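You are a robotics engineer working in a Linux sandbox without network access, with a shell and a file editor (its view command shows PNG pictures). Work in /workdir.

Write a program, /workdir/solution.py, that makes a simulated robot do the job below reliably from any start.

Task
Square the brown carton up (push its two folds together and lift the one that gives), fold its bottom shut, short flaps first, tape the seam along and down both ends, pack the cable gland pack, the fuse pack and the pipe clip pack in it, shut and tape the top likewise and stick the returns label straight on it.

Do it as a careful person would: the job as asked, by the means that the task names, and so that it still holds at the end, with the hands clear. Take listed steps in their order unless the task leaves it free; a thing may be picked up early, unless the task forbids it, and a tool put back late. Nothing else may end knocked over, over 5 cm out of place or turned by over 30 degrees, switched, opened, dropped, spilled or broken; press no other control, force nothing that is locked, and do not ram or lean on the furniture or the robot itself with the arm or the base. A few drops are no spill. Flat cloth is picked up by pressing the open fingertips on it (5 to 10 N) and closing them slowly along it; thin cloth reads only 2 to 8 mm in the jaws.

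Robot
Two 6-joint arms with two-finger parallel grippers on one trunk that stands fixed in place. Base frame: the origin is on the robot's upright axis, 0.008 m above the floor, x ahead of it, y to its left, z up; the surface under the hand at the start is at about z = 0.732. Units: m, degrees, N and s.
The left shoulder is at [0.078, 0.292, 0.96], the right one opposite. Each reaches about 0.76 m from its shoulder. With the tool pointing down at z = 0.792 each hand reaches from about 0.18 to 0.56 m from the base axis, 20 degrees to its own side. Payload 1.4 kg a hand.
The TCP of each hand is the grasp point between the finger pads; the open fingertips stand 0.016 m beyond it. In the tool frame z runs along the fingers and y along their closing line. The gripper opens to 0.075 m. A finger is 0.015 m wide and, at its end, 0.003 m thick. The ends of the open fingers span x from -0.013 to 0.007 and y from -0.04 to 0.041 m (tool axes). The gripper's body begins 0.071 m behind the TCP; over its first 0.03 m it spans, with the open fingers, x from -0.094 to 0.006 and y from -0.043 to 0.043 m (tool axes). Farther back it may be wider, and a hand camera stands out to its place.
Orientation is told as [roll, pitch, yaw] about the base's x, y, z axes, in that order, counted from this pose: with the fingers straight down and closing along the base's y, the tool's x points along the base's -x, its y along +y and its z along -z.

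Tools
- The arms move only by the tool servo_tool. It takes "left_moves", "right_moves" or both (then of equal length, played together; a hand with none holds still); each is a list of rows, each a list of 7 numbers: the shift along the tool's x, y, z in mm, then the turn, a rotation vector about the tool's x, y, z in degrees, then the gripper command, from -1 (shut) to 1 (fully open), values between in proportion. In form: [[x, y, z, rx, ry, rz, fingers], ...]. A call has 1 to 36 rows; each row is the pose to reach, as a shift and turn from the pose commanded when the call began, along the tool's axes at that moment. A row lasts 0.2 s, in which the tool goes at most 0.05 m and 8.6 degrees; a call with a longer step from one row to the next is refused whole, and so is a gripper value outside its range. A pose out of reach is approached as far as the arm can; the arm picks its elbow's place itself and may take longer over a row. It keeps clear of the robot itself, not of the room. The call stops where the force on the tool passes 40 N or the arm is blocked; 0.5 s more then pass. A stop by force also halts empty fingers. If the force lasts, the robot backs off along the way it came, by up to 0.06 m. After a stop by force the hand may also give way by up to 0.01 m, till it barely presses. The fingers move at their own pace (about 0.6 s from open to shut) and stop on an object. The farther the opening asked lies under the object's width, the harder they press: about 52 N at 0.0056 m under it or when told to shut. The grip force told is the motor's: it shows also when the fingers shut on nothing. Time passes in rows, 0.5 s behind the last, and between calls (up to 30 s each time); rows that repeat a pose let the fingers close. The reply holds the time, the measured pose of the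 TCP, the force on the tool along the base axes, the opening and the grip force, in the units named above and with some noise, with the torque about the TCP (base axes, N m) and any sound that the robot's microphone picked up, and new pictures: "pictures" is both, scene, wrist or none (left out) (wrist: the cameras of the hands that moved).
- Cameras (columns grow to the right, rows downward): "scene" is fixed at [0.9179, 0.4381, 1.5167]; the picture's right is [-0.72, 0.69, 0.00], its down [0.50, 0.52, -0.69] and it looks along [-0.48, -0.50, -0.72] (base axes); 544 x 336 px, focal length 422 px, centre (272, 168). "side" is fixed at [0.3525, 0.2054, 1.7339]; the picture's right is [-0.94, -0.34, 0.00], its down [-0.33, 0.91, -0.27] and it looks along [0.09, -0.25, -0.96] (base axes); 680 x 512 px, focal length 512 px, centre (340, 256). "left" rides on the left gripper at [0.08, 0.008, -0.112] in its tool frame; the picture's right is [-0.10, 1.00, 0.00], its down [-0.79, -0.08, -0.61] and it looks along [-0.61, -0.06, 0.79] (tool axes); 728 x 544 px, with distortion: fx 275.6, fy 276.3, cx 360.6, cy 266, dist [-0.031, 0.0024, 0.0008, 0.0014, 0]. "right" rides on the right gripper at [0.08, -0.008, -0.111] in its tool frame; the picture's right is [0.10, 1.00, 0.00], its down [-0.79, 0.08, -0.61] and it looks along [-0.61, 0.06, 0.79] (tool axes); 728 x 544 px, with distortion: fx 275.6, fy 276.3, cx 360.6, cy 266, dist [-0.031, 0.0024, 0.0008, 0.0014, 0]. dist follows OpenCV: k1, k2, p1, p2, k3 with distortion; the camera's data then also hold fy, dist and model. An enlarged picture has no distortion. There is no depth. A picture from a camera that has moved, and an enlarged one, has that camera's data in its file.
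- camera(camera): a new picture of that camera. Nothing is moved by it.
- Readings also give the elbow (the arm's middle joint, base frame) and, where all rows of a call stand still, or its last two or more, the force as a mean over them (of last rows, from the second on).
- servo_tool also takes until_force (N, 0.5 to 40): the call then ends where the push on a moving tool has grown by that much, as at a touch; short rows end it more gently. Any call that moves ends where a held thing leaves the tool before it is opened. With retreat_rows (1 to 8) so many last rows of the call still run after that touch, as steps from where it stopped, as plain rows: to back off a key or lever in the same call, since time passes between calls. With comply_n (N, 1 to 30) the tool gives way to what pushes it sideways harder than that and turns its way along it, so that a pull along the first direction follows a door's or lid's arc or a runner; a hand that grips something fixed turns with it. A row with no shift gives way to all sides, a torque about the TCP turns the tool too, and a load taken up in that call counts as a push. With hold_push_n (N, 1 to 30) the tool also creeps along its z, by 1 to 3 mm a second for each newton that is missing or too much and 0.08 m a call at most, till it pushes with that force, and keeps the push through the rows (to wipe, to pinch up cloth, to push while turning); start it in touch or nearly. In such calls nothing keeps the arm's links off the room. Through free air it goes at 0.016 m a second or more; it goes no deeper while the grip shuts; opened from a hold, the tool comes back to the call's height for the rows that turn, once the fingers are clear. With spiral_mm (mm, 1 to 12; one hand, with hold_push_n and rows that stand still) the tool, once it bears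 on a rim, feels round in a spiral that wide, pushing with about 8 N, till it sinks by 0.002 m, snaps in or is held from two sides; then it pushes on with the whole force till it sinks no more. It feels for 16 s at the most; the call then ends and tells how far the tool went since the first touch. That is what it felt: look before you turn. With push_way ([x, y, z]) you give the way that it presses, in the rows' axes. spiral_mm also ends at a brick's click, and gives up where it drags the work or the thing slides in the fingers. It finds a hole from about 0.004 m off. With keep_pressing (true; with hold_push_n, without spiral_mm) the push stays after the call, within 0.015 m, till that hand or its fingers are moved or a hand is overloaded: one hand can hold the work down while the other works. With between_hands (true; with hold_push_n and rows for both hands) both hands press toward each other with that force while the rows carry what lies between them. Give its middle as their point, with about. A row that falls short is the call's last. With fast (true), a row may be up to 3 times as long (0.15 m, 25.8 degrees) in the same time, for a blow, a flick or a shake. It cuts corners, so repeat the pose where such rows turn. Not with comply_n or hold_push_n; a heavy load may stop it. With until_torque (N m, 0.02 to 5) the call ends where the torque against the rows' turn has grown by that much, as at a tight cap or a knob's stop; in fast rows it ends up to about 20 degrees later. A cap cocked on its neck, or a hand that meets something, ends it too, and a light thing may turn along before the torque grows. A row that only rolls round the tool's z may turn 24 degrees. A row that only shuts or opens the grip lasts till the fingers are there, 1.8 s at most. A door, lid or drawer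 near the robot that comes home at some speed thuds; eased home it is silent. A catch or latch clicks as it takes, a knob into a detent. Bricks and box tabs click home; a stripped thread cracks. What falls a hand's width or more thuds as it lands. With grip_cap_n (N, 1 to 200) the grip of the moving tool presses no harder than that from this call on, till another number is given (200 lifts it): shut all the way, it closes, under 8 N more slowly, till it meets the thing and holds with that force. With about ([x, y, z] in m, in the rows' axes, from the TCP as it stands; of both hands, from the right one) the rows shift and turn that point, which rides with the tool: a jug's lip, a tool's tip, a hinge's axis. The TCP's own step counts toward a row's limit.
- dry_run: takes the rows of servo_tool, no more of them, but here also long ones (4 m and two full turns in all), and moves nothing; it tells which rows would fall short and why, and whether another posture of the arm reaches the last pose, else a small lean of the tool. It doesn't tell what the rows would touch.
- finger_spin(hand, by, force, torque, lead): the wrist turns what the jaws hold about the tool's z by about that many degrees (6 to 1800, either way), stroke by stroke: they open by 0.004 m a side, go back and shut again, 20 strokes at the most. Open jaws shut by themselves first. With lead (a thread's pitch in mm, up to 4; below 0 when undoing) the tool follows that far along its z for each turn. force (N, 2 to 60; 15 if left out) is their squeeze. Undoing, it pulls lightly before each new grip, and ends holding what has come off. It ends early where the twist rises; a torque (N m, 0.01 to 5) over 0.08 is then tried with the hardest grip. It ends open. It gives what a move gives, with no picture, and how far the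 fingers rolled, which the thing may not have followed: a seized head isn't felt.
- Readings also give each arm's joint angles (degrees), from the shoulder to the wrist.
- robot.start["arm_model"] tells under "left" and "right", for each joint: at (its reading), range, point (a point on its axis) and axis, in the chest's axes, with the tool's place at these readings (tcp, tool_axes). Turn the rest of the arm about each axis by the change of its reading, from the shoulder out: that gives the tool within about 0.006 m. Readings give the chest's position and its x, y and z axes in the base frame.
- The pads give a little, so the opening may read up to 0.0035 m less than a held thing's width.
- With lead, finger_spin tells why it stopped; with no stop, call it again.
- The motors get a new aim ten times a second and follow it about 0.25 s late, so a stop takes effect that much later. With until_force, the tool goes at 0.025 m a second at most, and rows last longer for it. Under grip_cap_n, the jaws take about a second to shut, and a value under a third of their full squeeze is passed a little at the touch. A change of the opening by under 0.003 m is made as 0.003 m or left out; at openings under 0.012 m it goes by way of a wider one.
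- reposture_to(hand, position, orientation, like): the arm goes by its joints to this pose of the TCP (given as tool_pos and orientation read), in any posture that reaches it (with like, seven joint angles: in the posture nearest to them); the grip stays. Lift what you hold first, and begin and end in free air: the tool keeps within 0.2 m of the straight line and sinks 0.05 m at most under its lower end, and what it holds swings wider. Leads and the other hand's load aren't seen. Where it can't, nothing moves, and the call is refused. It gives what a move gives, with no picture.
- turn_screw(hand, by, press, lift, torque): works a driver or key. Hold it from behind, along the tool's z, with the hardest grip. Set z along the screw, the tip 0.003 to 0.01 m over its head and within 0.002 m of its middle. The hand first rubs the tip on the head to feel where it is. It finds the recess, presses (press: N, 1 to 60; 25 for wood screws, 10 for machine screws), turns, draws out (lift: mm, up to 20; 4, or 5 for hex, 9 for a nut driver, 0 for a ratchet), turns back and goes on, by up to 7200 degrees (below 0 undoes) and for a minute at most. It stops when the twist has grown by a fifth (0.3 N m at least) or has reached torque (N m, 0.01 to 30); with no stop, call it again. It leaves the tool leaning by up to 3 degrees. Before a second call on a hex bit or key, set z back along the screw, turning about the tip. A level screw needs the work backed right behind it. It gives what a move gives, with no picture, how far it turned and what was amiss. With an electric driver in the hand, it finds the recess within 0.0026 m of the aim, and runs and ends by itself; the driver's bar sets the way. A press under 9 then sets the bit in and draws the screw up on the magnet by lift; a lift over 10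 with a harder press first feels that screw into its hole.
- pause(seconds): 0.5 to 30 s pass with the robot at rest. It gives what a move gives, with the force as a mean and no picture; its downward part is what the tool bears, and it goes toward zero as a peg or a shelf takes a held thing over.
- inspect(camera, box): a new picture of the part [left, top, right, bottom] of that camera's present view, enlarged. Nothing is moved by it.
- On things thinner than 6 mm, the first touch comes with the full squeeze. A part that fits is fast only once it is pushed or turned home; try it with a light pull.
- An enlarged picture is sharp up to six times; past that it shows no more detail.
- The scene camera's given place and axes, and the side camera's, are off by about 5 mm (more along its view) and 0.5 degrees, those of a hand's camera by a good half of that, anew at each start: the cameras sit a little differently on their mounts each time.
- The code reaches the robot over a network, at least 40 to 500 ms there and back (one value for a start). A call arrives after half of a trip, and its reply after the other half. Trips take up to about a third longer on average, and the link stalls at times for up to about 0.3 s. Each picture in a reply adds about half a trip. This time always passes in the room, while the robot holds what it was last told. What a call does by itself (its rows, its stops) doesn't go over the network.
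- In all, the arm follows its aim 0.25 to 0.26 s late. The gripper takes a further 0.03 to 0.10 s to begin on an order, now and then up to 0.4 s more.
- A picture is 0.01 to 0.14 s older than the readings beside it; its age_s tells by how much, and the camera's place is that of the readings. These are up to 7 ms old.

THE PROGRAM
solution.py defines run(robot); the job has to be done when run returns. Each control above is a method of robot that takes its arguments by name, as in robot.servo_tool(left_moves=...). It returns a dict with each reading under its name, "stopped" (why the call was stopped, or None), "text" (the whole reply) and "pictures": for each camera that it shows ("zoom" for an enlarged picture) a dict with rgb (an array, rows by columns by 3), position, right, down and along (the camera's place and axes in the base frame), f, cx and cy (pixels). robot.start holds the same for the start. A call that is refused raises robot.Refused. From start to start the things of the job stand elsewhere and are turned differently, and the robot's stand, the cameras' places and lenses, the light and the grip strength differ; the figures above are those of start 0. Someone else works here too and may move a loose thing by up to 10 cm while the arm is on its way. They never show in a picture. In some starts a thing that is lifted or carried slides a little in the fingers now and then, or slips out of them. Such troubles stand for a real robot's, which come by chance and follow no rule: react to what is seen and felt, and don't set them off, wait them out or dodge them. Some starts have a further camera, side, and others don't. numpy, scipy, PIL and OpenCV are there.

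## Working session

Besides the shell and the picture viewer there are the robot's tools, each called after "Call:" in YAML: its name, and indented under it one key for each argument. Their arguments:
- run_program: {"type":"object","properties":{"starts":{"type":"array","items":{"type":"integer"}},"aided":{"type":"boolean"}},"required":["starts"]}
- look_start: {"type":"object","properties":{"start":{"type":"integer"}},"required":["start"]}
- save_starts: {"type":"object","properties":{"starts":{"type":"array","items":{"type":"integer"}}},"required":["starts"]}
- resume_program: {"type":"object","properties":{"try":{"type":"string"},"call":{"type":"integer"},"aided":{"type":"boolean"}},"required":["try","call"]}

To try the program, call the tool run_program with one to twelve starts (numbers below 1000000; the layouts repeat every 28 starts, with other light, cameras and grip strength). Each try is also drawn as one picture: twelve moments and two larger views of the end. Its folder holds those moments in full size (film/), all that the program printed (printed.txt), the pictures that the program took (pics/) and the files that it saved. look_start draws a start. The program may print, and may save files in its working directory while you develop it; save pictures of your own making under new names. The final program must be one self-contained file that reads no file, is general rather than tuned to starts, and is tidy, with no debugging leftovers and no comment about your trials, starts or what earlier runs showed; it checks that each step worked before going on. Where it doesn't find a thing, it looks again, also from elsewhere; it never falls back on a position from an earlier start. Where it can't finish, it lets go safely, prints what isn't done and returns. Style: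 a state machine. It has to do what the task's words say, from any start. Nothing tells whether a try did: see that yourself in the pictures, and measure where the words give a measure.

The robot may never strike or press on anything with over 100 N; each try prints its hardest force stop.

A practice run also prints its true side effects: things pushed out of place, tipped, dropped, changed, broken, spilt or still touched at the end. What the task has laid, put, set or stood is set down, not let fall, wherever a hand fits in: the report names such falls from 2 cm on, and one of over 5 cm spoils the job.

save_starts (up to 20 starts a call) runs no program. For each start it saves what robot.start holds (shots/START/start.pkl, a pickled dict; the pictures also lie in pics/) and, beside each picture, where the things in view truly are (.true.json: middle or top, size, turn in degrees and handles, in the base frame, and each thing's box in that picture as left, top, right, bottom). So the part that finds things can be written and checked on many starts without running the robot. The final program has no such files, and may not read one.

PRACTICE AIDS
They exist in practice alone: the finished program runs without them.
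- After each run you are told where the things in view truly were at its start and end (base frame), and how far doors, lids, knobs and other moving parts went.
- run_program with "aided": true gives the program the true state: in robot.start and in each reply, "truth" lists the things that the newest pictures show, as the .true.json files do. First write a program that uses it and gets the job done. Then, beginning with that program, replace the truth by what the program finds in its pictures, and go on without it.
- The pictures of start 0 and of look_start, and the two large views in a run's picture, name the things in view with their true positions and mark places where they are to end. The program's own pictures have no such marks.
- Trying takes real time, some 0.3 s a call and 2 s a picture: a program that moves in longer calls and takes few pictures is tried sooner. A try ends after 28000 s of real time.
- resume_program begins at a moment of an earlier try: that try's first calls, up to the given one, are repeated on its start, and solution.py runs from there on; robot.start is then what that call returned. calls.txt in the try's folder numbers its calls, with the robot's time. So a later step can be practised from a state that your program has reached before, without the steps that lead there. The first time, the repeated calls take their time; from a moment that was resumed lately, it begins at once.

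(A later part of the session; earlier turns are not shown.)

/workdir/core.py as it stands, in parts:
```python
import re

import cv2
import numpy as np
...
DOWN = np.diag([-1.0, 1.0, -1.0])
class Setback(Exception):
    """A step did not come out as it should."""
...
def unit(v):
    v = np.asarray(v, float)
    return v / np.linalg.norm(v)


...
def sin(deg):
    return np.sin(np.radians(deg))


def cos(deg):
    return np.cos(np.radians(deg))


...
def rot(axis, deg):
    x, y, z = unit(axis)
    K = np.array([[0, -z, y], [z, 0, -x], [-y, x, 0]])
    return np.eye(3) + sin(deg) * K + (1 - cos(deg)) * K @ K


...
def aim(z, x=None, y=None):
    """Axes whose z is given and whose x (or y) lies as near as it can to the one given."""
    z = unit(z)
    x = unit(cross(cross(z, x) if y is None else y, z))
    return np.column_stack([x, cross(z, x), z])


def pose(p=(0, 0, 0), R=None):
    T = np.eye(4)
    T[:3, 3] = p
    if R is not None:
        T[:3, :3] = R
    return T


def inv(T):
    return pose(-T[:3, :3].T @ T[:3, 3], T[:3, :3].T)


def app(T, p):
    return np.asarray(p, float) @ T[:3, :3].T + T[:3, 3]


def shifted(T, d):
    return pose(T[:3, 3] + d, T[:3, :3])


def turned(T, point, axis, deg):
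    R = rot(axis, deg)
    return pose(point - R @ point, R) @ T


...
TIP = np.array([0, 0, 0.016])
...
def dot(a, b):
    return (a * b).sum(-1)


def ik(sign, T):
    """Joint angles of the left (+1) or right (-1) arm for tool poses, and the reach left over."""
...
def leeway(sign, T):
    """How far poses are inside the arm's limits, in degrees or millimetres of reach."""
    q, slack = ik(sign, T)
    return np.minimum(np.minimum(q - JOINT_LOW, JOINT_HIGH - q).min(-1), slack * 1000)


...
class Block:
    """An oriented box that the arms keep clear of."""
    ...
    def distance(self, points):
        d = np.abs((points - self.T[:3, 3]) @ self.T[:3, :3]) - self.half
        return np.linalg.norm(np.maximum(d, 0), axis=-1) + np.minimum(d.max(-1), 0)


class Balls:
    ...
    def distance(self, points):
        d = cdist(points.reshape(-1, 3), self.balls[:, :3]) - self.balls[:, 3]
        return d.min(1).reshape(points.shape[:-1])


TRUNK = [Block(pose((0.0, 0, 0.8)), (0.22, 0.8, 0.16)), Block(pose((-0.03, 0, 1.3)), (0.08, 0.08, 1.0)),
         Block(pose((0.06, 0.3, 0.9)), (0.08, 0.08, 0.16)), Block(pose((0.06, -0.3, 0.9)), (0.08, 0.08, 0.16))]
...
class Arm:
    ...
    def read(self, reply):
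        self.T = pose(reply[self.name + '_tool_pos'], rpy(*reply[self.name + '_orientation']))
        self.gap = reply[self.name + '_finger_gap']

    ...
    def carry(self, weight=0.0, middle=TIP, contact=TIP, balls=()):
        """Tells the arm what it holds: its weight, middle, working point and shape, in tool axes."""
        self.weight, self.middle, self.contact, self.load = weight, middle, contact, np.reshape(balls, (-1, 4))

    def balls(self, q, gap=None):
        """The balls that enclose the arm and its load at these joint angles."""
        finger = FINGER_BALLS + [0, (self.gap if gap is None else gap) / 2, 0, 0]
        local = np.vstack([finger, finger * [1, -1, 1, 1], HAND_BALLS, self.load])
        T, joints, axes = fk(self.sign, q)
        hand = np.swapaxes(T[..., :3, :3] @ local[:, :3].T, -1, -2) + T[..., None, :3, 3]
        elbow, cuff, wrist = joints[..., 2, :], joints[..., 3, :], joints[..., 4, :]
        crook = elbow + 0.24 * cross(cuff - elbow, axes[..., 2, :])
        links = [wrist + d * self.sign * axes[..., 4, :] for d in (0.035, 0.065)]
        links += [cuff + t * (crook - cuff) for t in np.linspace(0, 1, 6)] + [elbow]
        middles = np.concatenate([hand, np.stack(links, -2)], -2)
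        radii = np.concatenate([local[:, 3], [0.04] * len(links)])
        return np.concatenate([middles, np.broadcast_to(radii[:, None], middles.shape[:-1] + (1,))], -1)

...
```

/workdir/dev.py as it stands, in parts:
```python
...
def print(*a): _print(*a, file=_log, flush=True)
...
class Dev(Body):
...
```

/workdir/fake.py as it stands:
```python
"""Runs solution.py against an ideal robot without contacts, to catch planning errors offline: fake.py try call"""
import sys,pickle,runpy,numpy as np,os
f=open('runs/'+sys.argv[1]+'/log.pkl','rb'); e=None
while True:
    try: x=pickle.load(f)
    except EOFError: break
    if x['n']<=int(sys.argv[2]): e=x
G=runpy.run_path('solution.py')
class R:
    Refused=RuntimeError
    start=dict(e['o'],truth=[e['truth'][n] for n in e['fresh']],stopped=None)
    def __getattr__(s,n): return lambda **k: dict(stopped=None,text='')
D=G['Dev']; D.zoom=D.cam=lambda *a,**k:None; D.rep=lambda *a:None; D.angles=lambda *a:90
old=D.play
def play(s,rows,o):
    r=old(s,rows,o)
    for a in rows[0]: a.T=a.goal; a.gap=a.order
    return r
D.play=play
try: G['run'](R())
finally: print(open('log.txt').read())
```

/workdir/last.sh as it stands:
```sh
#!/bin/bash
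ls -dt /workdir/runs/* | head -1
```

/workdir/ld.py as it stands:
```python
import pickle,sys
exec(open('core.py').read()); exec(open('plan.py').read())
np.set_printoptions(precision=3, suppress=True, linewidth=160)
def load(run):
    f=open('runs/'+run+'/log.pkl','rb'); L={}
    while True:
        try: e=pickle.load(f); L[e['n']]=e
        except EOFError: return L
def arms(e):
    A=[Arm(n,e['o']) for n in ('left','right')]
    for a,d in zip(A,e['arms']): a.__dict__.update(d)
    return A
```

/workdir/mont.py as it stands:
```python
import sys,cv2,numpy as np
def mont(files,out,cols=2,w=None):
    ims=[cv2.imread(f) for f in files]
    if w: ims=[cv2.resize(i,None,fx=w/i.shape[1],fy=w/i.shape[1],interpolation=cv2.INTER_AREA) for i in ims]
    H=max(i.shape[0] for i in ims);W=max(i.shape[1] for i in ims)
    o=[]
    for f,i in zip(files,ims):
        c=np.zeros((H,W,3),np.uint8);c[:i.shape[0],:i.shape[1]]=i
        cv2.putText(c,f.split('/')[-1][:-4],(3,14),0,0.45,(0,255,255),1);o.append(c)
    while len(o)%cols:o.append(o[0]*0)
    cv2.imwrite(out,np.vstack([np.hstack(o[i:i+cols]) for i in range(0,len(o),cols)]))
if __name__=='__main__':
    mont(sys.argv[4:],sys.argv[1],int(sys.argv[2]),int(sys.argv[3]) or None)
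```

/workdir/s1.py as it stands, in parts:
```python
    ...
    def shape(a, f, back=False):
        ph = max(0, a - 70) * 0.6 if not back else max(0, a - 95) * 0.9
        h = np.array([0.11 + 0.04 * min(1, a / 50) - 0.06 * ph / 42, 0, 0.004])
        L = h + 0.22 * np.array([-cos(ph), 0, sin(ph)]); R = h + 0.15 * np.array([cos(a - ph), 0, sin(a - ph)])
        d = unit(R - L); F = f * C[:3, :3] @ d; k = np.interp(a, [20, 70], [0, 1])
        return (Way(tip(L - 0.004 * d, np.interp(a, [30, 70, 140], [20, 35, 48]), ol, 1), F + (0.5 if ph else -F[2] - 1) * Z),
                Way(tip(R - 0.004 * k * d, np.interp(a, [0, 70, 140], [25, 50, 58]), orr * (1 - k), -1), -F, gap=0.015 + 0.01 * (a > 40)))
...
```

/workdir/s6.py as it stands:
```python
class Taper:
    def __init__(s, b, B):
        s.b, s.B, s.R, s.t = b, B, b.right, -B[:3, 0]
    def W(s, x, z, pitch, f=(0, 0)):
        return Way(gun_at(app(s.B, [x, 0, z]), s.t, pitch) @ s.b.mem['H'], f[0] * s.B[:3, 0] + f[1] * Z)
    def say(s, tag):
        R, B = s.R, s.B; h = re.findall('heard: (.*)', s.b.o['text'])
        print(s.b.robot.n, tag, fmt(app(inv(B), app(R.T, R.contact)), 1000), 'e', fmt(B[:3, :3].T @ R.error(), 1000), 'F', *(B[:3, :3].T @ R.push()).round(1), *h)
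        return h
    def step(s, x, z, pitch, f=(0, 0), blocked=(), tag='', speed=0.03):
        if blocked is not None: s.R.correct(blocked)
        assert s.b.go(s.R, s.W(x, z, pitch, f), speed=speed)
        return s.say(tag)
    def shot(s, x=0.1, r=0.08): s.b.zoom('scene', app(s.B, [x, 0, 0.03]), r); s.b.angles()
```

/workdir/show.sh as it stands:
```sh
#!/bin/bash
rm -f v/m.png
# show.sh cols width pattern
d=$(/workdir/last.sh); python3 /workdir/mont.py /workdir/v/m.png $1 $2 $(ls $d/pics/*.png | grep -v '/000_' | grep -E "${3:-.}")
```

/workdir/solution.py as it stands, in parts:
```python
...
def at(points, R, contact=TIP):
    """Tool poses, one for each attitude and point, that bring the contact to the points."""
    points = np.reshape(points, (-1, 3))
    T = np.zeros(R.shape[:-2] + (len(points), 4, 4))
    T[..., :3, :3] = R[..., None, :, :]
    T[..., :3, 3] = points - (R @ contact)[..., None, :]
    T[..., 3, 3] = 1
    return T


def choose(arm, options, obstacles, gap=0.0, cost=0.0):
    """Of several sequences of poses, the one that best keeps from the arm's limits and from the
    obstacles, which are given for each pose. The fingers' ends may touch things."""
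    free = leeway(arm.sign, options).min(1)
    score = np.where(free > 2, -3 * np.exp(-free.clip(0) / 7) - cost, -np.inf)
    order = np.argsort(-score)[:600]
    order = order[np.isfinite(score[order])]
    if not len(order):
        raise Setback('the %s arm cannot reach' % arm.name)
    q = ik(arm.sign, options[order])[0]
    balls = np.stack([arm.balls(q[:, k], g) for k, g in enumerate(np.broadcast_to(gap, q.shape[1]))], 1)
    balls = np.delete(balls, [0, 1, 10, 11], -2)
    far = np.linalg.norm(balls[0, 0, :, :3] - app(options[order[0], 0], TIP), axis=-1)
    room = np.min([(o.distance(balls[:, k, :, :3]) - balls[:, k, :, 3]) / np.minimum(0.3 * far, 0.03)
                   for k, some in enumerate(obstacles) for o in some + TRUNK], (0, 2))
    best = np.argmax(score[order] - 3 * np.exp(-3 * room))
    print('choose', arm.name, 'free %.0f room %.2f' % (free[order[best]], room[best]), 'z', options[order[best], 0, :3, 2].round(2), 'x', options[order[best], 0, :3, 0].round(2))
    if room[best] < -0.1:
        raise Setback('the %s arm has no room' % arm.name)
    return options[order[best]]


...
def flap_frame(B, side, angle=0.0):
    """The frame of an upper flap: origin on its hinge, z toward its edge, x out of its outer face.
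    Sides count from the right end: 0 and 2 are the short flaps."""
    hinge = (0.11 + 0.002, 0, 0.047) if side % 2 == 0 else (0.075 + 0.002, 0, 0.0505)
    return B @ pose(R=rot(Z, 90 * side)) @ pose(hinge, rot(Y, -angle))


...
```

View /workdir/start0/pics/000_scene.png

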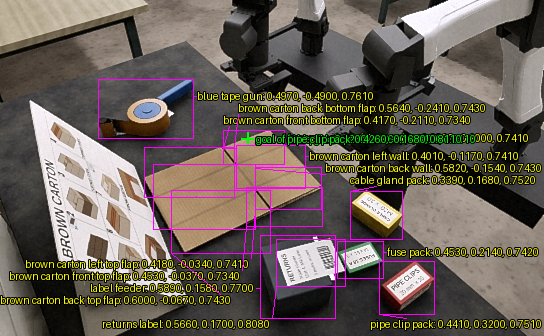

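```bash
cd /workdir && for r in 048 050 051 052; do echo == $r; cat runs/${r}_start22/log.txt | cut -c1-130 | grep -v '^choose' | tail -42; done
```

```text
== 048
122 pre 150,-1,-6 e 0,-1,-1 F [ 0.  -0.7  0.4] r 0,-0,0
125 touch 127,0,-5 e 1,0,-0 F [-0.4 -2.1  2.2] r 0,-0,0
126 press 123,1,-5 e -3,1,0 F [-3.  -1.9  1.8] r 0,0,0
128      wall 87.4 bbf=90 fbf=89 lbf=90 rbf=90 ('319,-118,869', -70.0, 90)
129 up 123,-3,1 e -3,-3,-2 F [-2.9 -1.8  2.3] r -1,0,-0
130 up 123,-3,8 e -3,-3,-3 F [-2.9 -3.   4.1] r -0,0,-0
131 up 123,-0,20 e -3,-0,1 F [-2.9 -1.2  1.4] r -0,-0,0
132 up 124,-0,26 e -2,-0,-1 F [-3.  -2.   2.4] r -0,-0,0
133      wall 87.4 bbf=90 fbf=89 lbf=90 rbf=90 ('319,-118,869', -70.0, 90)
134 up 123,-1,36 e -3,-1,1 F [-2.9 -0.9  1.1] r -0,0,0
135 up 124,-0,42 e -2,-0,-1 F [-2.9 -1.2  1.4] r -0,0,0
136 up 122,2,52 e -4,2,1 F [-2.7 -2.1  2.5] r 0,0,-0
137      wall 87.4 bbf=90 fbf=89 lbf=90 rbf=90 ('319,-118,869', -70.0, 90)
SOUND 138 heard: rip
138 corner 117,-2,59 e -8,-2,-1 F [-1.9 -1.1 -0.3] r -0,1,0
139 corner 120,-8,54 e -0,-8,-11 F [-1.4 -0.8 -0.6] r -2,-0,-0
140 corner 120,-8,54 e 6,-8,-12 F [-0.8 -0.5 -0.2] r -2,-1,-1
141 top 119,-4,54 e 13,-4,-12 F [-1.6  0.3 -1.1] r -1,-2,-2
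142 top 117,-4,55 e 21,-4,-11 F [-3.1 -0.  -0.7] r -0,-3,-2
143 top 114,-2,57 e 28,-2,-9 F [-4.7  0.5 -2.4] r -0,-4,-3
SOUND 144 heard: snap, rip
144 top 35,6,64 e -41,6,-2 F [-0.6 -0.6 -2. ] r 1,5,4
145 top 50,1,63 e -16,1,-3 F [ 0.2 -0.8 -1.6] r 0,3,2
146 top 53,-1,63 e -3,-1,-3 F [ 0.1 -0.6 -1.7] r -0,0,0
147 top 50,-1,63 e 4,-1,-3 F [-0.2  0.2 -2.6] r -0,-0,-0
148 top 38,-0,63 e 2,-0,-3 F [-0.4 -0.  -2.4] r -0,-0,0
149 top 27,0,63 e 1,0,-3 F [-0.3 -0.1 -2.5] r -0,-0,-0
150      wall 87.4 bbf=90 fbf=89 lbf=90 rbf=90 ('319,-118,869', -70.0, 90)
== 050
152     released wall 87.4 bbf=90 fbf=90 ftf=1 lbf=90 rbf=90 ('319,-118,869', -70.0, 90)
154  8,7,59 e -12,7,-1 F -1.0 0.4 -6.1 rip
155  1,3,59 e -6,3,-1 F -0.9 -1.0 -5.4 rip
156  -5,0,59 e -0,0,-1 F -1.0 -1.1 -5.2
157  -15,-3,59 e 2,-3,-1 F -0.8 -0.2 -5.9 rip
158  -27,-2,58 e 3,-2,-2 F -1.0 -0.4 -6.3
159  -47,3,58 e -5,3,-2 F -1.0 -1.0 -5.7 rip
160  -59,2,59 e -4,2,-1 F -0.8 -1.0 -5.6 rip
161  -68,-0,59 e -1,-0,-1 F -0.7 -0.6 -5.7 rip
162  -78,-1,59 e 2,-1,-1 F -0.9 -0.6 -5.9
163  -91,-1,59 e 2,-1,-1 F -1.0 -0.3 -5.9 rip
164  -109,1,59 e -4,1,-1 F -0.6 -0.2 -6.7 rip
165  -102,-0,70 e 3,-0,0 F 0.2 -0.1 -0.1
168      wall 87.4 bbf=90 fbf=90 lbf=90 rbf=90 ('319,-118,869', -70.0, 90)
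169  -118,0,70 e 2,0,0 F 0.0 -0.6 -0.1
169      wall 87.4 bbf=90 fbf=90 lbf=90 rbf=90 ('319,-118,869', -70.0, 90)
170  -141,-1,70 e -1,-1,-0 F 0.2 -0.1 0.1
170      wall 87.4 bbf=90 fbf=90 lbf=90 rbf=90 ('319,-118,869', -70.0, 90)
171  -159,1,69 e 1,1,-1 F -0.0 -0.9 0.1
171      wall 87.4 bbf=90 fbf=90 lbf=90 rbf=90 ('319,-118,869', -70.0, 90)
172  -174,0,70 e 1,0,0 F 0.1 -0.7 -0.3
172      wall 87.4 bbf=90 fbf=90 lbf=90 rbf=90 ('319,-118,869', -70.0, 90)
175 -25 -181,2,71 e -6,2,1 F 0.1 0.4 -1.1
176 -33 -178,-0,69 e -3,-0,-1 F 0.0 0.4 -0.6
177 -41 -178,1,72 e -3,1,2 F -0.2 1.0 -1.8
178 -49 -177,-0,71 e -2,-0,1 F -0.2 0.5 -1.0
179 -57 -177,1,71 e -2,1,1 F 0.4 -0.7 0.9
180 -65 -176,-1,71 e -1,-1,1 F 0.3 -0.3 0.6
181 -73 -177,1,71 e -2,1,1 F 2.1 -2.0 2.6
182 -81 -175,-0,72 e -0,-0,2 F 2.5 -2.1 2.5
183 -89 -178,3,79 e -3,3,9 F 1.3 -1.0 0.6
186      wall 87.4 bbf=90 fbf=90 lbf=90 rbf=90 ('319,-118,869', -70.0, 90)
== 051
[np.float64(19.68268372760167), np.float64(41.0467977340754)] 0.06555365220217385
170  l p 416,23,918 e -1,1,-6 r 1,0,0 F 0,-1,-12 g 0
170      wall 87.4 bbf=90 fbf=90 ftf=1 lbf=90 rbf=90 ('319,-118,869', -70.0, 90)
171  -116,-1,68 e 4,-1,0 F -0.7 -2.2 3.0
172  -116,-0,68 e 14,-0,8 F -4.2 -10.3 13.9
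173  -116,-0,68 e 14,-0,23 F -8.6 -18.2 30.0
174  -116,-0,68 e 10,-0,24 F -9.1 -21.5 41.4
175  -116,-0,68 e 10,-0,24 F -8.8 -26.6 54.5
!! reach 176 right [ 85.  91.  14. 214. 179. 147.]
176  -116,-0,68 e 10,-0,33 F -11.2 -28.9 64.3
!! reach 177 right [ 86.  96.  14. 210. 177. 144.]
177  -116,-0,68 e 10,-0,42 F -3.5 -100.0 -133.5
!! reach 178 right [ 88. 102.  14. 206. 174. 141.]
178  -116,-0,68 e 10,-0,51 F -6.2 -102.5 -128.0
!! reach 179 right [ 90. 109.  14. 201. 170. 137.]
179  -116,-1,68 e 10,-1,60 F -8.6 -103.3 -123.2
!! reach 180 right [ 91. 104.  36. 184. 167. 135.]
180  -116,-1,68 e 10,-1,69 F -11.0 -98.7 -119.6
180      wall 87.4 bbf=90 fbf=90 ftf=1 lbf=90 rbf=90 ('319,-118,869', -70.0, 90)
!! reach 181 right [ 91.  96.  54. 172. 169. 136.]
181 -6 -117,-1,68 e 10,-1,69 F -11.0 -91.4 -121.0
!! reach 182 right [ 89.  90.  68. 163. 171. 139.]
182 -10 -117,-1,68 e 12,-1,69 F -8.8 -80.8 -127.3
!! reach 183 right [ 86.  81.  83. 154. 176. 144.]
183 -14 -105,17,59 e 25,17,60 F -22.5 -67.3 -131.3
!! reach 184 right [ 86.  79.  92. 149. 178. 147.]
184 -18 -111,36,61 e 21,36,62 F -4.9 -40.2 76.5
!! reach 185 right [ 87.  78.  97. 151. 180. 153.]
185 -22 -122,42,59 e 11,42,60 F -0.1 -46.5 69.5
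SOUND 186 ['snap']
186 -26 -134,25,33 e 1,25,34 F 5.2 -33.6 62.9 snap
187  -191,2,16 e -56,2,17 F 11.8 -30.6 58.2
!! reach 188 right [ 89.  47. 123. -20. 179. -12.]
188  -186,28,139 e -21,28,140 F 5.2 10.0 11.0
188      wall 87.4 bbf=90 btf=3 fbf=90 ftf=1 lbf=90 rbf=90 ('322,-117,869', -69.0, 90)
== 052
169 (-5, 0.03) -138,-0,76 e 2,-0,1 F -0.4 -0.4 1.4
170 (-5, 0.03) -144,1,20 e 1,1,-0 F -0.0 -0.3 -0.1
171 (-25, 0.03) -151,3,21 e -6,3,1 F 0.2 1.0 -1.7
172 (-25, 0.03) -142,1,20 e -4,1,-0 F 0.3 0.8 -1.1
172      wall 87.4 bbf=90 fbf=90 lbf=90 rbf=90 ('319,-118,869', -70.0, 90)
173 (-25, 0.03) -142,1,21 e -8,1,1 F 0.6 1.2 -1.4
173      wall 87.4 bbf=90 fbf=90 lbf=90 rbf=90 ('319,-119,869', -70.0, 90)
174 (-25, 0.03) -137,2,20 e -7,2,0 F 0.5 0.4 -0.4
174      wall 87.4 bbf=90 fbf=90 lbf=90 rbf=90 ('321,-123,869', -69.0, 90)
175 (-25, 0.03) -134,2,20 e -8,2,0 F 0.6 0.6 -0.5
175      wall 87.4 bbf=90 fbf=90 lbf=90 rbf=90 ('322,-126,869', -69.0, 90)
178 (-25, 0.03) -147,-0,19 e -2,-0,-1 F 0.2 -0.5 -0.0
179 (-5, 0.03) -137,-2,81 e 3,-2,1 F 0.0 -0.2 0.2
180 (0, 0.03) -122,-0,80 e -2,-0,-0 F -0.3 0.8 1.5
SHORT 181 right row 3 (row 3: the arm would meet the other arm; short by 0.005 m and 0.0 degrees)
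```

```bash
cd /workdir && cat > e11.py <<'EOF'
def run(robot):
    b = Dev(robot); L, R = b.arms; B = b.mem['B']; T = Taper(b, B)
    def go(P, tag, speed=0.05):
        b.go(R, P, speed=speed); return 'snap' in ''.join(T.say(tag))
    T.step(-0.035, 0.06, -18, (0, -6), [Z])
    T.step(-0.035, 0.075, -18, (0, 0), [Z])
    P = T.W(-0.045, 0.08, -18).T; p = app(B, [-0.045, 0, 0.08])
    go(P, 'up'); T.shot(-0.02, 0.12)
    tests = [('yaw+', turned(P, p, Z, 25)), ('yaw-', turned(P, p, Z, -25)), ('back', P), ('roll+', turned(shifted(P, 0.01 * Z), p, T.t, 25)), ('roll-', turned(shifted(P, 0.01 * Z), p, T.t, -25)), ('back', P),
             ('pitch+', T.W(-0.045, 0.08, 10).T), ('pitch-', T.W(-0.045, 0.08, -40).T)]
    tests += [('up%.2f' % z, T.W(-0.045, z, -40).T) for z in (0.1, 0.12, 0.14, 0.17, 0.2)]
    for tag, Q in tests:
        if leeway(-1, Q) < 1: print('skip', tag); continue
        if go(Q, tag): break
    T.shot(-0.02, 0.2)
EOF
python3 mk.py plan.py s2.py s4.py s5.py s6.py e11.py 050_start22 158 && python3 fake.py 050_start22 158 | cut -c1-60
```

```text
state of call 158
159  -35,0,60 e 0,0,0 F -0.1 -0.2 -6.1
160  -35,0,75 e 0,0,0 F -0.1 -0.3 -0.1
161 up -45,0,80 e 0,0,0 F -0.1 -0.3 -0.1
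162 yaw+ -45,0,80 e 0,0,0 F -0.0 1.0 -0.7
163 yaw- -45,-0,80 e 0,0,0 F 0.2 0.1 -0.2
164 back -45,-0,80 e 0,0,0 F -0.0 0.2 0.2
skip roll+
165 roll- -45,-4,89 e 0,0,0 F -0.1 -0.9 0.7
166 back -45,0,80 e 0,0,0 F 0.1 0.2 -1.0
167 pitch+ -45,0,80 e 0,0,0 F -0.4 -0.0 0.8
168 pitch- -45,0,80 e 0,0,0 F -0.2 -0.2 -0.4
169 up0.10 -45,0,100 e 0,0,0 F -0.2 0.1 -0.7
170 up0.12 -45,0,120 e 0,0,0 F -0.2 0.1 -0.7
171 up0.14 -45,0,140 e 0,0,0 F -0.2 0.1 -0.7
172 up0.17 -45,0,170 e 0,0,0 F -0.2 0.1 -0.7
173 up0.20 -45,0,200 e 0,0,0 F -0.2 0.2 -0.8
```

Call:
resume_program:
  try: "050_start22"
  call: 158
  aided: true

```text
start 22: the program ran to its end; ended at 463 s after 17 calls; force stops 0; side effects: pk gun is still touched; picture: runs/056_start22/film.png
truly, at the start (base frame, m): brown carton middle [0.388, 0.018, 0.744], turned -83.0 degrees; cable gland pack middle [0.334, 0.222, 0.762], turned -67.0 degrees; brown carton inside top [0.344, 0.013, 0.821], turned -83.0 degrees; fuse pack middle [0.437, 0.199, 0.752], turned -172.0 degrees; pipe clip pack middle [0.287, 0.366, 0.761], turned -46.0 degrees; returns label middle [0.553, 0.252, 0.817], turned -97.0 degrees; brown carton front bottom flap middle [0.3, 0.008, 0.744], turned to 0.0 degrees (shut 90.0, open 0.0); brown carton left bottom flap middle [0.299, 0.043, 0.751], turned to 0.0 degrees (shut 90.0, open 0.0); brown carton back bottom flap middle [0.318, -0.141, 0.753], turned to 0.0 degrees (shut 90.0, open 0.0); brown carton right bottom flap middle [0.326, -0.176, 0.747], turned to -0.0 degrees (shut 90.0, open 0.0); brown carton left wall middle [0.384, 0.053, 0.751], turned to 2.0 degrees (shut 90.0, open 0.0); brown carton back wall middle [0.406, -0.13, 0.753], turned to 178.0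 degrees (shut 90.0, open 0.0); brown carton right wall middle [0.411, -0.166, 0.747], turned to 2.0 degrees (shut 90.0, open 0.0); brown carton front top flap middle [0.476, 0.029, 0.744], turned to 0.0 degrees (shut 90.0, open 0.0); brown carton left top flap middle [0.468, 0.064, 0.751], turned to 0.0 degrees (shut 90.0, open 0.0); brown carton back top flap middle [0.494, -0.12, 0.753], turned to 0.0 degrees (shut 90.0, open 0.0)
truly, at the end (base frame, m): brown carton middle [0.319, -0.118, 0.869], turned -70.0 degrees; cable gland pack middle [0.334, 0.222, 0.762], turned -67.0 degrees; brown carton inside top [0.391, -0.091, 0.913], turned -70.0 degrees; fuse pack middle [0.437, 0.199, 0.752], turned -172.0 degrees; pipe clip pack middle [0.287, 0.366, 0.761], turned -46.0 degrees; returns label middle [0.553, 0.252, 0.817], turned -97.0 degrees; blue tape gun middle [0.39, -0.083, 1.186], turned -80.0 degrees; brown carton left wall middle [0.353, 0.01, 0.869], turned to 87.4 degrees (shut 90.0, open 0.0); brown carton left top flap middle [0.353, 0.01, 0.784], turned to -0.0 degrees (shut 90.0, open 0.0); brown carton left bottom flap middle [0.365, -0.026, 0.916], turned to 90.0 degrees (shut 90.0, open 0.0); label feeder middle [0.579, 0.249, 0.78], turned -97.0 degrees; brown carton back bottom flap middle [0.429, -0.084, 0.919], turned to 90.3 degrees (shut 90.0, open 0.0); brown carton front bottom flap middle [0.354, -0.105, 0.92], turned to 89.9 degrees (shut 90.0, open 0.0); brown carton back wall middle [0.465, -0.071, 0.869], turned to 92.6 degrees (shut 90.0, open 0.0); brown carton right bottom flap middle [0.419, -0.163, 0.916], turned to 90.0 degrees (shut 90.0, open 0.0); brown carton back top flap middle [0.465, -0.071, 0.78], turned to 0.6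 degrees (shut 90.0, open 0.0)
truly, parts that move: brown carton front bottom flap turns from 90 (shut) to 0 (open) degrees: 0 at the start, 0 to 89.9 on the way, 89.9 at the end; brown carton left bottom flap turns from 90 (shut) to 0 (open) degrees: 0 at the start, 0 to 90 on the way, 90 at the end; brown carton back bottom flap turns from 90 (shut) to 0 (open) degrees: 0 at the start, 0 to 90.3 on the way, 90.3 at the end; brown carton right bottom flap turns from 90 (shut) to 0 (open) degrees: -0 at the start, -0 to 90 on the way, 90 at the end; brown carton left wall turns from 90 (shut) to 0 (open) degrees: 2 at the start, 2 to 87.4 on the way, 87.4 at the end; brown carton back wall turns from 90 (shut) to 0 (open) degrees: 178 at the start, 92.6 to 178 on the way, 92.6 at the end; brown carton right wall turns from 90 (shut) to 0 (open) degrees: 2 at the start, 2 to 87.4 on the way, 87.4 at the end; brown carton front top flap turns from 90 (shut) to 0 (open) degrees: 0 at the start, 0 to 1.2 on the way, 1.2 at the end
```

```bash
cd /workdir && cat $(./last.sh)/log.txt | cut -c1-80; ./show.sh 2 640
```

```text
159  -27,-2,58 e 8,-2,-2 F -0.7 -1.0 -5.5
160  -40,2,72 e -5,2,-3 F -0.4 -1.3 0.7
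161 up -51,3,78 e -6,3,-2 F -0.1 -1.0 0.4
163      wall 87.4 bbf=90 fbf=90 lbf=90 rbf=90 ('319,-118,869', -70.0, 90)
164 yaw+ -51,4,84 e -6,4,4 F 0.2 1.6 -2.0
165 yaw- -47,-1,79 e -2,-1,-1 F 0.4 0.4 -0.3
166 back -48,2,82 e -3,2,2 F 0.4 0.9 -1.0
skip roll+
167 roll- -46,-4,93 e -1,1,4 F -0.0 -0.6 0.1
168 back -47,0,79 e -2,0,-1 F 0.4 0.6 -1.6
169 pitch+ -45,-0,80 e 0,-0,0 F -0.4 0.1 0.7
170 pitch- -49,1,82 e -4,1,2 F 0.0 0.1 -1.1
171 up0.10 -49,0,99 e -4,0,-1 F 0.2 -0.4 -0.2
172 up0.12 -50,2,120 e -5,2,0 F 0.2 -0.6 -0.0
173 up0.14 -51,2,139 e -6,2,-1 F 0.3 -0.2 -0.4
SOUND 174 ['snap']
174 up0.17 -51,2,171 e -6,2,1 F 0.2 0.2 -0.9 snap
175      wall 87.4 bbf=90 fbf=90 lbf=90 rbf=90 ('319,-118,869', -70.0, 90)
```

View /workdir/v/m.png

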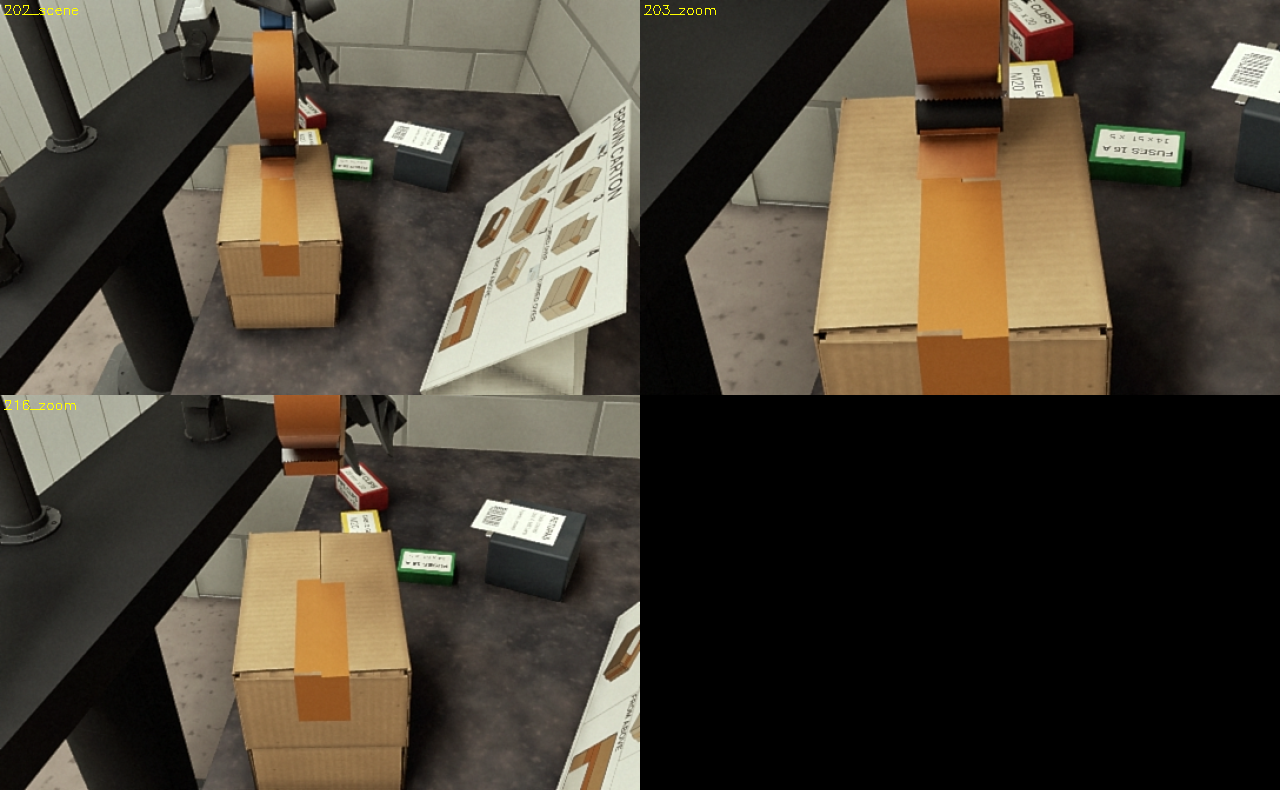

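```bash
cd /workdir
cp plan.py plan_old.py
cat > plan.py <<'EOF'


# ---------------------------------------------------------------- choosing how to hold the tool

ATTITUDES = np.array([rot(Z, az) @ rot(Y, -lean) @ rot(Z, spin - az) @ DOWN for lean in range(0, 91, 10)
                      for az in np.linspace(0, 360, max(1, round(36 * sin(lean))), endpoint=False)
                      for spin in range(0, 360, 15)])


def at(points, R, contact=TIP):
    """Tool poses, one for each attitude and point, that bring the contact to the points."""
    points = np.reshape(points, (-1, 3))
    T = np.zeros(R.shape[:-2] + (len(points), 4, 4))
    T[..., :3, :3] = R[..., None, :, :]
    T[..., :3, 3] = points - (R @ contact)[..., None, :]
    T[..., 3, 3] = 1
    return T


class Options:
    """Sequences of poses by which an arm could do a step, rated by how well they keep from the arm's
    limits and from the obstacles, which are given for each pose. The fingers' ends may touch things."""

    def __init__(self, arm, poses, obstacles, gaps=0.0, cost=0.0, most=400):
        poses = np.asarray(poses)
        free = leeway(arm.sign, poses).min(1)
        cost = cost + 3 * np.exp(-free.clip(0) / 7)
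        order = np.array([k for k in np.argsort(cost) if free[k] > 3], int)
        if len(order) > most:
            order = order[(np.linspace(0, 1, most) ** 2 * (len(order) - most)).astype(int) + np.arange(most)]
        if not len(order):
            raise Setback('the %s arm cannot reach' % arm.name)
        q = ik(arm.sign, poses[order])[0]
        balls = np.stack([arm.balls(q[:, k], g) for k, g in enumerate(np.broadcast_to(gaps, q.shape[1]))], 1)
        rest = np.delete(balls, [0, 1, 10, 11], -2)
        wanted = np.minimum(0.3 * np.linalg.norm(rest[0, 0, :, :3] - app(poses[order[0], 0], TIP), axis=-1), 0.03)
        room = np.min([(o.distance(rest[:, k, :, :3]) - rest[:, k, :, 3]) / wanted
                       for k, some in enumerate(obstacles) for o in some + TRUNK], (0, 2))
        fits = room > -0.1
        if not fits.any():
            raise Setback('the %s arm has no room' % arm.name)
        self.poses, self.balls = poses[order][fits], balls[fits]
        self.cost = (cost[order] + 3 * np.exp(-3 * room))[fits]

    def beside(self, balls):
        """The costs with the other arm's balls, given for each pose, in the way."""
        mine, theirs = self.balls[..., :3], balls[..., :3]
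        squares = dot(mine, mine)[..., None] + dot(theirs, theirs)[..., None, :] - 2 * mine @ np.swapaxes(theirs, -1, -2)
        room = (np.sqrt(squares.clip(0)) - self.balls[..., 3:] - balls[..., None, :, 3]).min((1, 2, 3))
        return self.cost + 4 * np.exp(-room / 0.015), room

    def best(self, balls=None):
        cost, room = (self.cost, np.ones(len(self.cost))) if balls is None else self.beside(balls)
        k = cost.argmin()
        if room[k] < 0.004:
            raise Setback('the arms would be in each other\'s way')
        return Plan(self.poses[k], self.balls[k], cost[k])


Plan = namedtuple('Plan', 'poses balls cost')


def together(a, b):
    """The best plans for two arms that go through their poses side by side."""
    found = []
    for i in {0, a.beside(b.balls[b.cost.argmin()])[0].argmin()}:
        for _ in range(2):
            j = b.beside(a.balls[i])[0].argmin()
            cost = a.beside(b.balls[j])[0]
            i = cost.argmin()
        found.append((cost[i] + b.cost[j], j))
    j = min(found)[1]
    return a.best(b.balls[j]), Plan(b.poses[j], b.balls[j], b.cost[j])


def leaning(toward, within):
    """The attitudes whose fingers point within an angle of a direction, and a cost for how far they are off it."""
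    along = ATTITUDES[:, :, 2] @ unit(toward)
    return ATTITUDES[along > cos(within)], 1 - along[along > cos(within)]


# ---------------------------------------------------------------- the carton

LENGTH, WIDTH, HEIGHT, FLAP, BOARD = 0.22, 0.15, 0.1, 0.075, 0.004


def flap_frame(B, side, angle=0.0):
    """The frame of an upper flap: origin on its hinge, z toward its edge, x out of its outer face.
    Sides count from the right end: 0 and 2 are the short flaps."""
    hinge = (0.11 + 0.002, 0, 0.047) if side % 2 == 0 else (0.075 + 0.002, 0, 0.0505)
    return B @ pose(R=rot(Z, 90 * side)) @ pose(hinge, rot(Y, -angle))


def carton_blocks(B, angles=(0, 0, 0, 0)):
    """Walls and upper flaps of the standing carton. A flap whose angle is None is left out."""
    blocks = []
    for side, angle in enumerate(angles):
        span = LENGTH if side % 2 else WIDTH
        blocks.append(Block(flap_frame(B, side), (BOARD, span, 0.175), (0, 0, -0.0875)))
        if angle is not None:
            blocks.append(Block(flap_frame(B, side, angle), (BOARD, span, FLAP), (0, 0, FLAP / 2)))
    return blocks
EOF
python3 - <<'EOF'
s=open('core.py').read()
s=s.replace("import re\n","import re\nfrom collections import namedtuple\n",1)
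s=s.replace("radii = np.concatenate([local[:, 3], [0.04] * len(links)])","radii = np.concatenate([local[:, 3], [0.046, 0.046, 0.046, 0.048, 0.052, 0.06, 0.068, 0.068, 0.06]])")
open('core.py','w').write(s)
EOF
cat > p1.py <<'EOF'


ROLLER = np.array([0.105, -0.0555, 0.029])
GUN_BALLS = np.array([(0.03 * cos(a), 0.03 * sin(a), 0.029, 0.031) for a in range(0, 360, 60)]
                     + [(0.07, -0.04, 0.029, 0.028), (0.092, -0.05, 0.015, 0.016), (0.092, -0.05, 0.043, 0.016)]
                     + [(x, -0.02, 0.029, 0.018) for x in (-0.08, -0.11, -0.14, -0.17)])


def gun_grip(tau, gx=-0.085, flip=True, z=0.02):
    return pose([gx, -0.02, z], aim([sin(tau), 0, -cos(tau)], y=[0, -1 if flip else 1, 0]))


def gun_at(B, x, z, pitch):
    R = aim(-Y, x=cos(45 - pitch) * X - sin(45 - pitch) * Z)
    return B @ pose(np.array([x, 0, z]) - R @ ROLLER, R)


def with_gun(arm, grip):
    import copy
    arm = copy.copy(arm); H = inv(grip)
    arm.carry(4.3, app(H, [0, -0.01, 0.029]), app(H, ROLLER), np.column_stack([app(H, GUN_BALLS[:, :3]), GUN_BALLS[:, 3]]))
    return arm


SHORT_ANGLES = (0, 45, 90, 135)


def short_gap(angle):
    return np.interp(angle, [60, 105], [0.055, 0])


def short_poses(B, side, R, angles):
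    poses = at([app(flap_frame(B, side, a), [0.003, 0.005, 0.057]) for a in angles], R)
    outer = np.sign(R[..., 1] @ flap_frame(B, side)[:3, 0])[..., None] * R[..., 1]
    poses[..., :3, 3] -= outer[..., None, :] * short_gap(angles)[:, None] / 2
    return poses


def plan_shorts(arms, B, around):
    options = []
    for arm, side in zip(arms, (2, 0)):
        out = flap_frame(B, side)[:3, 0]
        R, off = leaning(-Z - 0.5 * out, 55)
        keep = np.abs(R[:, :, 1] @ out) > 0.65
        options.append(Options(arm, short_poses(B, side, R[keep], SHORT_ANGLES),
                               [around + carton_blocks(B, (a, 0, a, 0)) for a in SHORT_ANGLES],
                               short_gap(SHORT_ANGLES), (2 * off + 3 * (R[:, :, 0] @ out) ** 2)[keep]))
    return together(*options)


STRADDLE = [(15, 0.065, 0.022, 0.10), (15, 0.065, 0.022, 0.03), (15, 0.065, 0.02, 0), (35, 0.035, 0.011, 0), (60, 0.01, 0.007, 0.002)]


def straddle(B, pitch, roll, gap, d, up):
    H = flap_frame(B, 1, roll)
    R = aim(cos(pitch) * B[:3, 0] - sin(pitch) * H[:3, 2], x=-H[:3, 2] - B[:3, 0])
    inner = app(B, [-0.078, 0.075 - d, 0.051 + up])
    return pose(inner + gap / 2 * H[:3, 0] - R @ [0.01, 0, 0.016], R)


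def cover(B, pitch, yaw=0, x=-0.06):
    R = rot(Z, yaw) @ aim(cos(pitch) * B[:3, 0] - sin(pitch) * Z, x=-B[:3, 0] - Z)
    return pose(app(B, [x, 0, 0.0525]) - R @ [0.011, 0, 0.016], R)


def plan_longs(arms, B, around):
    left, right = arms

    def scene(short, far=0, near=0):
        return around + carton_blocks(B, (short, far, short, near))

    pitches = np.arange(10, 61, 5)
    astride = Options(left, [[straddle(B, p, *s) for s in STRADDLE] for p in pitches],
                      [scene(75), scene(75), scene(92), scene(92, None), scene(92, None, 30)], [s[1] for s in STRADDLE])
    R, off = leaning(-Z, 65)
    hold = Options(right, at([app(B, [0.065, -0.02, 0.049 + u]) for u in (0.09, 0.035, 0, 0, 0)], R),
                   [scene(75), scene(75), scene(92), scene(92, 30), scene(92, 55)], 0, 2 * off)
    astride, hold = together(astride, hold)
    R, off = leaning(B[:3, 1] - Z, 45)
    angles = (0, 0, 45, 90)
    points = [app(flap_frame(B, 3, a), [0.003 if k else 0.03, -0.005, 0.06]) for k, a in enumerate(angles)]
    push = Options(right, at(points, R), [scene(90, 58, a) for a in angles], 0, 2 * off).best(astride.balls[-1])
    return astride, hold, push


START = [(0.15, -0.003, -35), (0.126, 0.06, -35), (0.10, 0.065, -18), (0.04, 0.065, -18)]
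FINISH = [(-0.10, 0.065, -18), (-0.128, 0.06, 5), (-0.126, -0.003, 5)]


def plan_tape(arms, B, around, grip):
    left, right = arms[0], with_gun(arms[1], grip)
    start = Options(right, [[gun_at(B, *w) @ grip for w in START]], [around] * len(START), 0.022).best()
    finish = Options(right, [[gun_at(B, *w) @ grip for w in FINISH]], [around] * len(FINISH), 0.022).best()
    shut = around + carton_blocks(B, (90,) * 4)
    ways = [(p, y) for p in range(30, 66, 5) for y in range(-30, 31, 10)]
    both = Options(left, [[cover(B, p, y)] for p, y in ways], [shut], 0.04, np.array([(y / 40) ** 2 for p, y in ways])).best(start.balls.reshape(1, -1, 4))
    R, off = leaning(-Z, 72)
    spots = [app(B, [x, 0.06, 0.0525]) for x in (-0.09, -0.04, 0.02)]
    corner = Options(left, at(spots, R).reshape(-1, 1, 4, 4), [shut], 0, np.repeat(off, len(spots)), 1000).best(finish.balls.reshape(1, -1, 4))
    return start, both, finish, corner
EOF
cat > map1.py <<'EOF'
import sys,time
exec(open('ld.py').read()); exec(open('p1.py').read())
A=arms(load('028_start22')[30])
def row(args):
    z,yaw,x,tau=args; out=[]
    for y in (0.1,0.05,0,-0.05,-0.1,-0.15,-0.2,-0.25):
        B=pose([x,y,z],rot(Z,yaw)); T=[Block(pose((0.5,0,0.64)),(2,2,.2))]
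        try: out.append('%4.1f'%sum(p.cost for p in plan_tape(A,B,T,gun_grip(tau))))
        except Setback as e: s=str(e); out.append('  '+('xx' if 'other' in s else s[4]+('R' if 'reach' in s else 'o')))
    return ' '.join(out)
from multiprocessing import Pool
with Pool(2) as P:
  for yaw in (-90,-75,-60,-45,-30):
    print('yaw',yaw,' y=.1 .. -.25 | bottom-up, upright')
    xs=(0.35,0.4,0.45,0.5,0.55,0.6)
    r=P.map(row,[(z,yaw,x,20) for x in xs for z in (0.867,0.795)])
    for i,x in enumerate(xs): print('%.2f'%x,r[2*i],' |',r[2*i+1])
EOF
export OMP_NUM_THREADS=1 OPENBLAS_NUM_THREADS=1; time python3 map1.py
```

```text
yaw -90  y=.1 .. -.25 | bottom-up, upright
0.35   rR   rR   rR   rR   rR   rR   xx   xx  |   rR   rR   rR   rR   rR   xx   xx   xx
0.40   rR   rR   rR   rR   rR   rR   xx   xx  |   rR   rR   rR   rR   rR   xx   xx   xx
0.45   rR   rR   rR   rR   rR   rR   xx   xx  |   rR   rR   rR   rR   rR   xx   xx   xx
0.50   rR   rR   rR   rR   rR   rR   xx   xx  |   rR   rR   rR   rR   rR   xx   xx   xx
0.55   rR   rR   rR   rR   rR   rR   rR   xx  |   rR   rR   rR   rR   rR   rR   xx   xx
0.60   rR   rR   rR   rR   rR   rR   rR   lR  |   rR   rR   rR   rR   rR   rR   rR   lR
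yaw -75  y=.1 .. -.25 | bottom-up, upright
0.35   rR   rR   rR   rR   xx   xx   xx   xx  |   rR   rR   rR  5.9   xx  5.2  4.5  3.7
0.40   rR   rR   rR   rR   xx   xx   xx   xx  |   rR   rR   rR   xx   xx   xx   xx   xx
0.45   rR   rR   rR   rR   xx   xx   xx   xx  |   rR   rR   rR   xx   xx   xx   xx   xx
0.50   rR   rR   rR   rR   xx   xx   xx   xx  |   rR   rR   rR   rR   xx   xx   xx   xx
0.55   rR   rR   rR   rR   xx   xx   xx   xx  |   rR   rR   rR   rR   xx   xx   xx   xx
0.60   rR   rR   rR   rR   rR   xx   xx   lR  |   rR   rR   rR   rR   xx   xx   xx   xx
yaw -60  y=.1 .. -.25 | bottom-up, upright
0.35   rR   rR   ro   ro  3.5  2.4  3.0  3.0  |   rR   rR   ro   ro  4.7  2.4  2.9  3.0
0.40   rR   rR   xx   xx  3.1  2.4  2.0  1.4  |   rR   ro  3.5  2.9  1.7  1.3  1.3  1.3
0.45   rR   rR   xx   xx   xx   xx  3.2  2.1  |   rR   xx   xx   xx  2.8  1.6  1.7  1.7
0.50   rR   rR   xx   xx   xx   xx  4.0  2.7  |   rR   rR   xx   xx   xx   xx  3.9  2.9
0.55   rR   rR   xx   xx   xx   xx  5.1  3.4  |   rR   rR   xx   xx   xx   xx  5.6  3.8
0.60   rR   rR   rR   xx   xx   xx   xx   lR  |   rR   rR   xx   xx   xx   xx   xx   xx
yaw -45  y=.1 .. -.25 | bottom-up, upright
0.35   ro   ro   ro   ro   ro   ro   ro   ro  |   ro   ro   ro   ro   ro   ro   ro   ro
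0.40   ro   ro  3.6  2.1  1.9  1.9  1.4  1.2  |   ro   ro  5.1  2.2  1.8  1.8  1.4  2.0
0.45   xx   xx  1.9  1.4  1.2  1.1  1.2  1.4  |  3.6  2.2  1.5  1.1  1.0  1.0  1.2  2.0
0.50   xx   xx  3.4  2.1  1.4  1.3  1.3  1.4  |   xx  2.8  1.3  1.2  1.2  1.2  1.4  1.8
0.55   rR   xx   xx  3.9  2.2  1.6  1.6  2.3  |   xx  3.7  2.0  1.4  1.3  1.3  1.4  1.8
0.60   rR   rR   rR   rR   rR   rR   rR   rR  |   rR   xx   xx   xx  2.6  1.9  2.0  3.6
yaw -30  y=.1 .. -.25 | bottom-up, upright
0.35   ro   ro   ro   ro   ro   ro  2.0   ro  |   ro   ro   ro   ro   ro   ro  3.2   ro
0.40   ro   ro   ro   ro   ro  1.8  1.1  1.6  |   ro   ro   ro   ro   ro  2.4   rR   rR
0.45  2.0  1.3  0.9  0.7  0.9  1.0  1.3  1.6  |  2.5  1.3  0.9  0.8  0.9  1.5   rR   rR
0.50   rR  1.8  1.1  0.9  1.0  1.1  1.6   rR  |  1.2  1.0  0.9  0.9  1.0  1.4  3.2   rR
0.55   rR   rR   rR   rR   rR   rR   rR   rR  |   rR  2.3  1.3  1.2  1.1  1.4  2.5   rR
0.60   rR   rR   rR   rR   rR   rR   rR   rR  |   rR   rR   rR   rR   rR   rR   rR   rR
real	0m16.204s
user	0m24.432s
sys	0m5.223s
```

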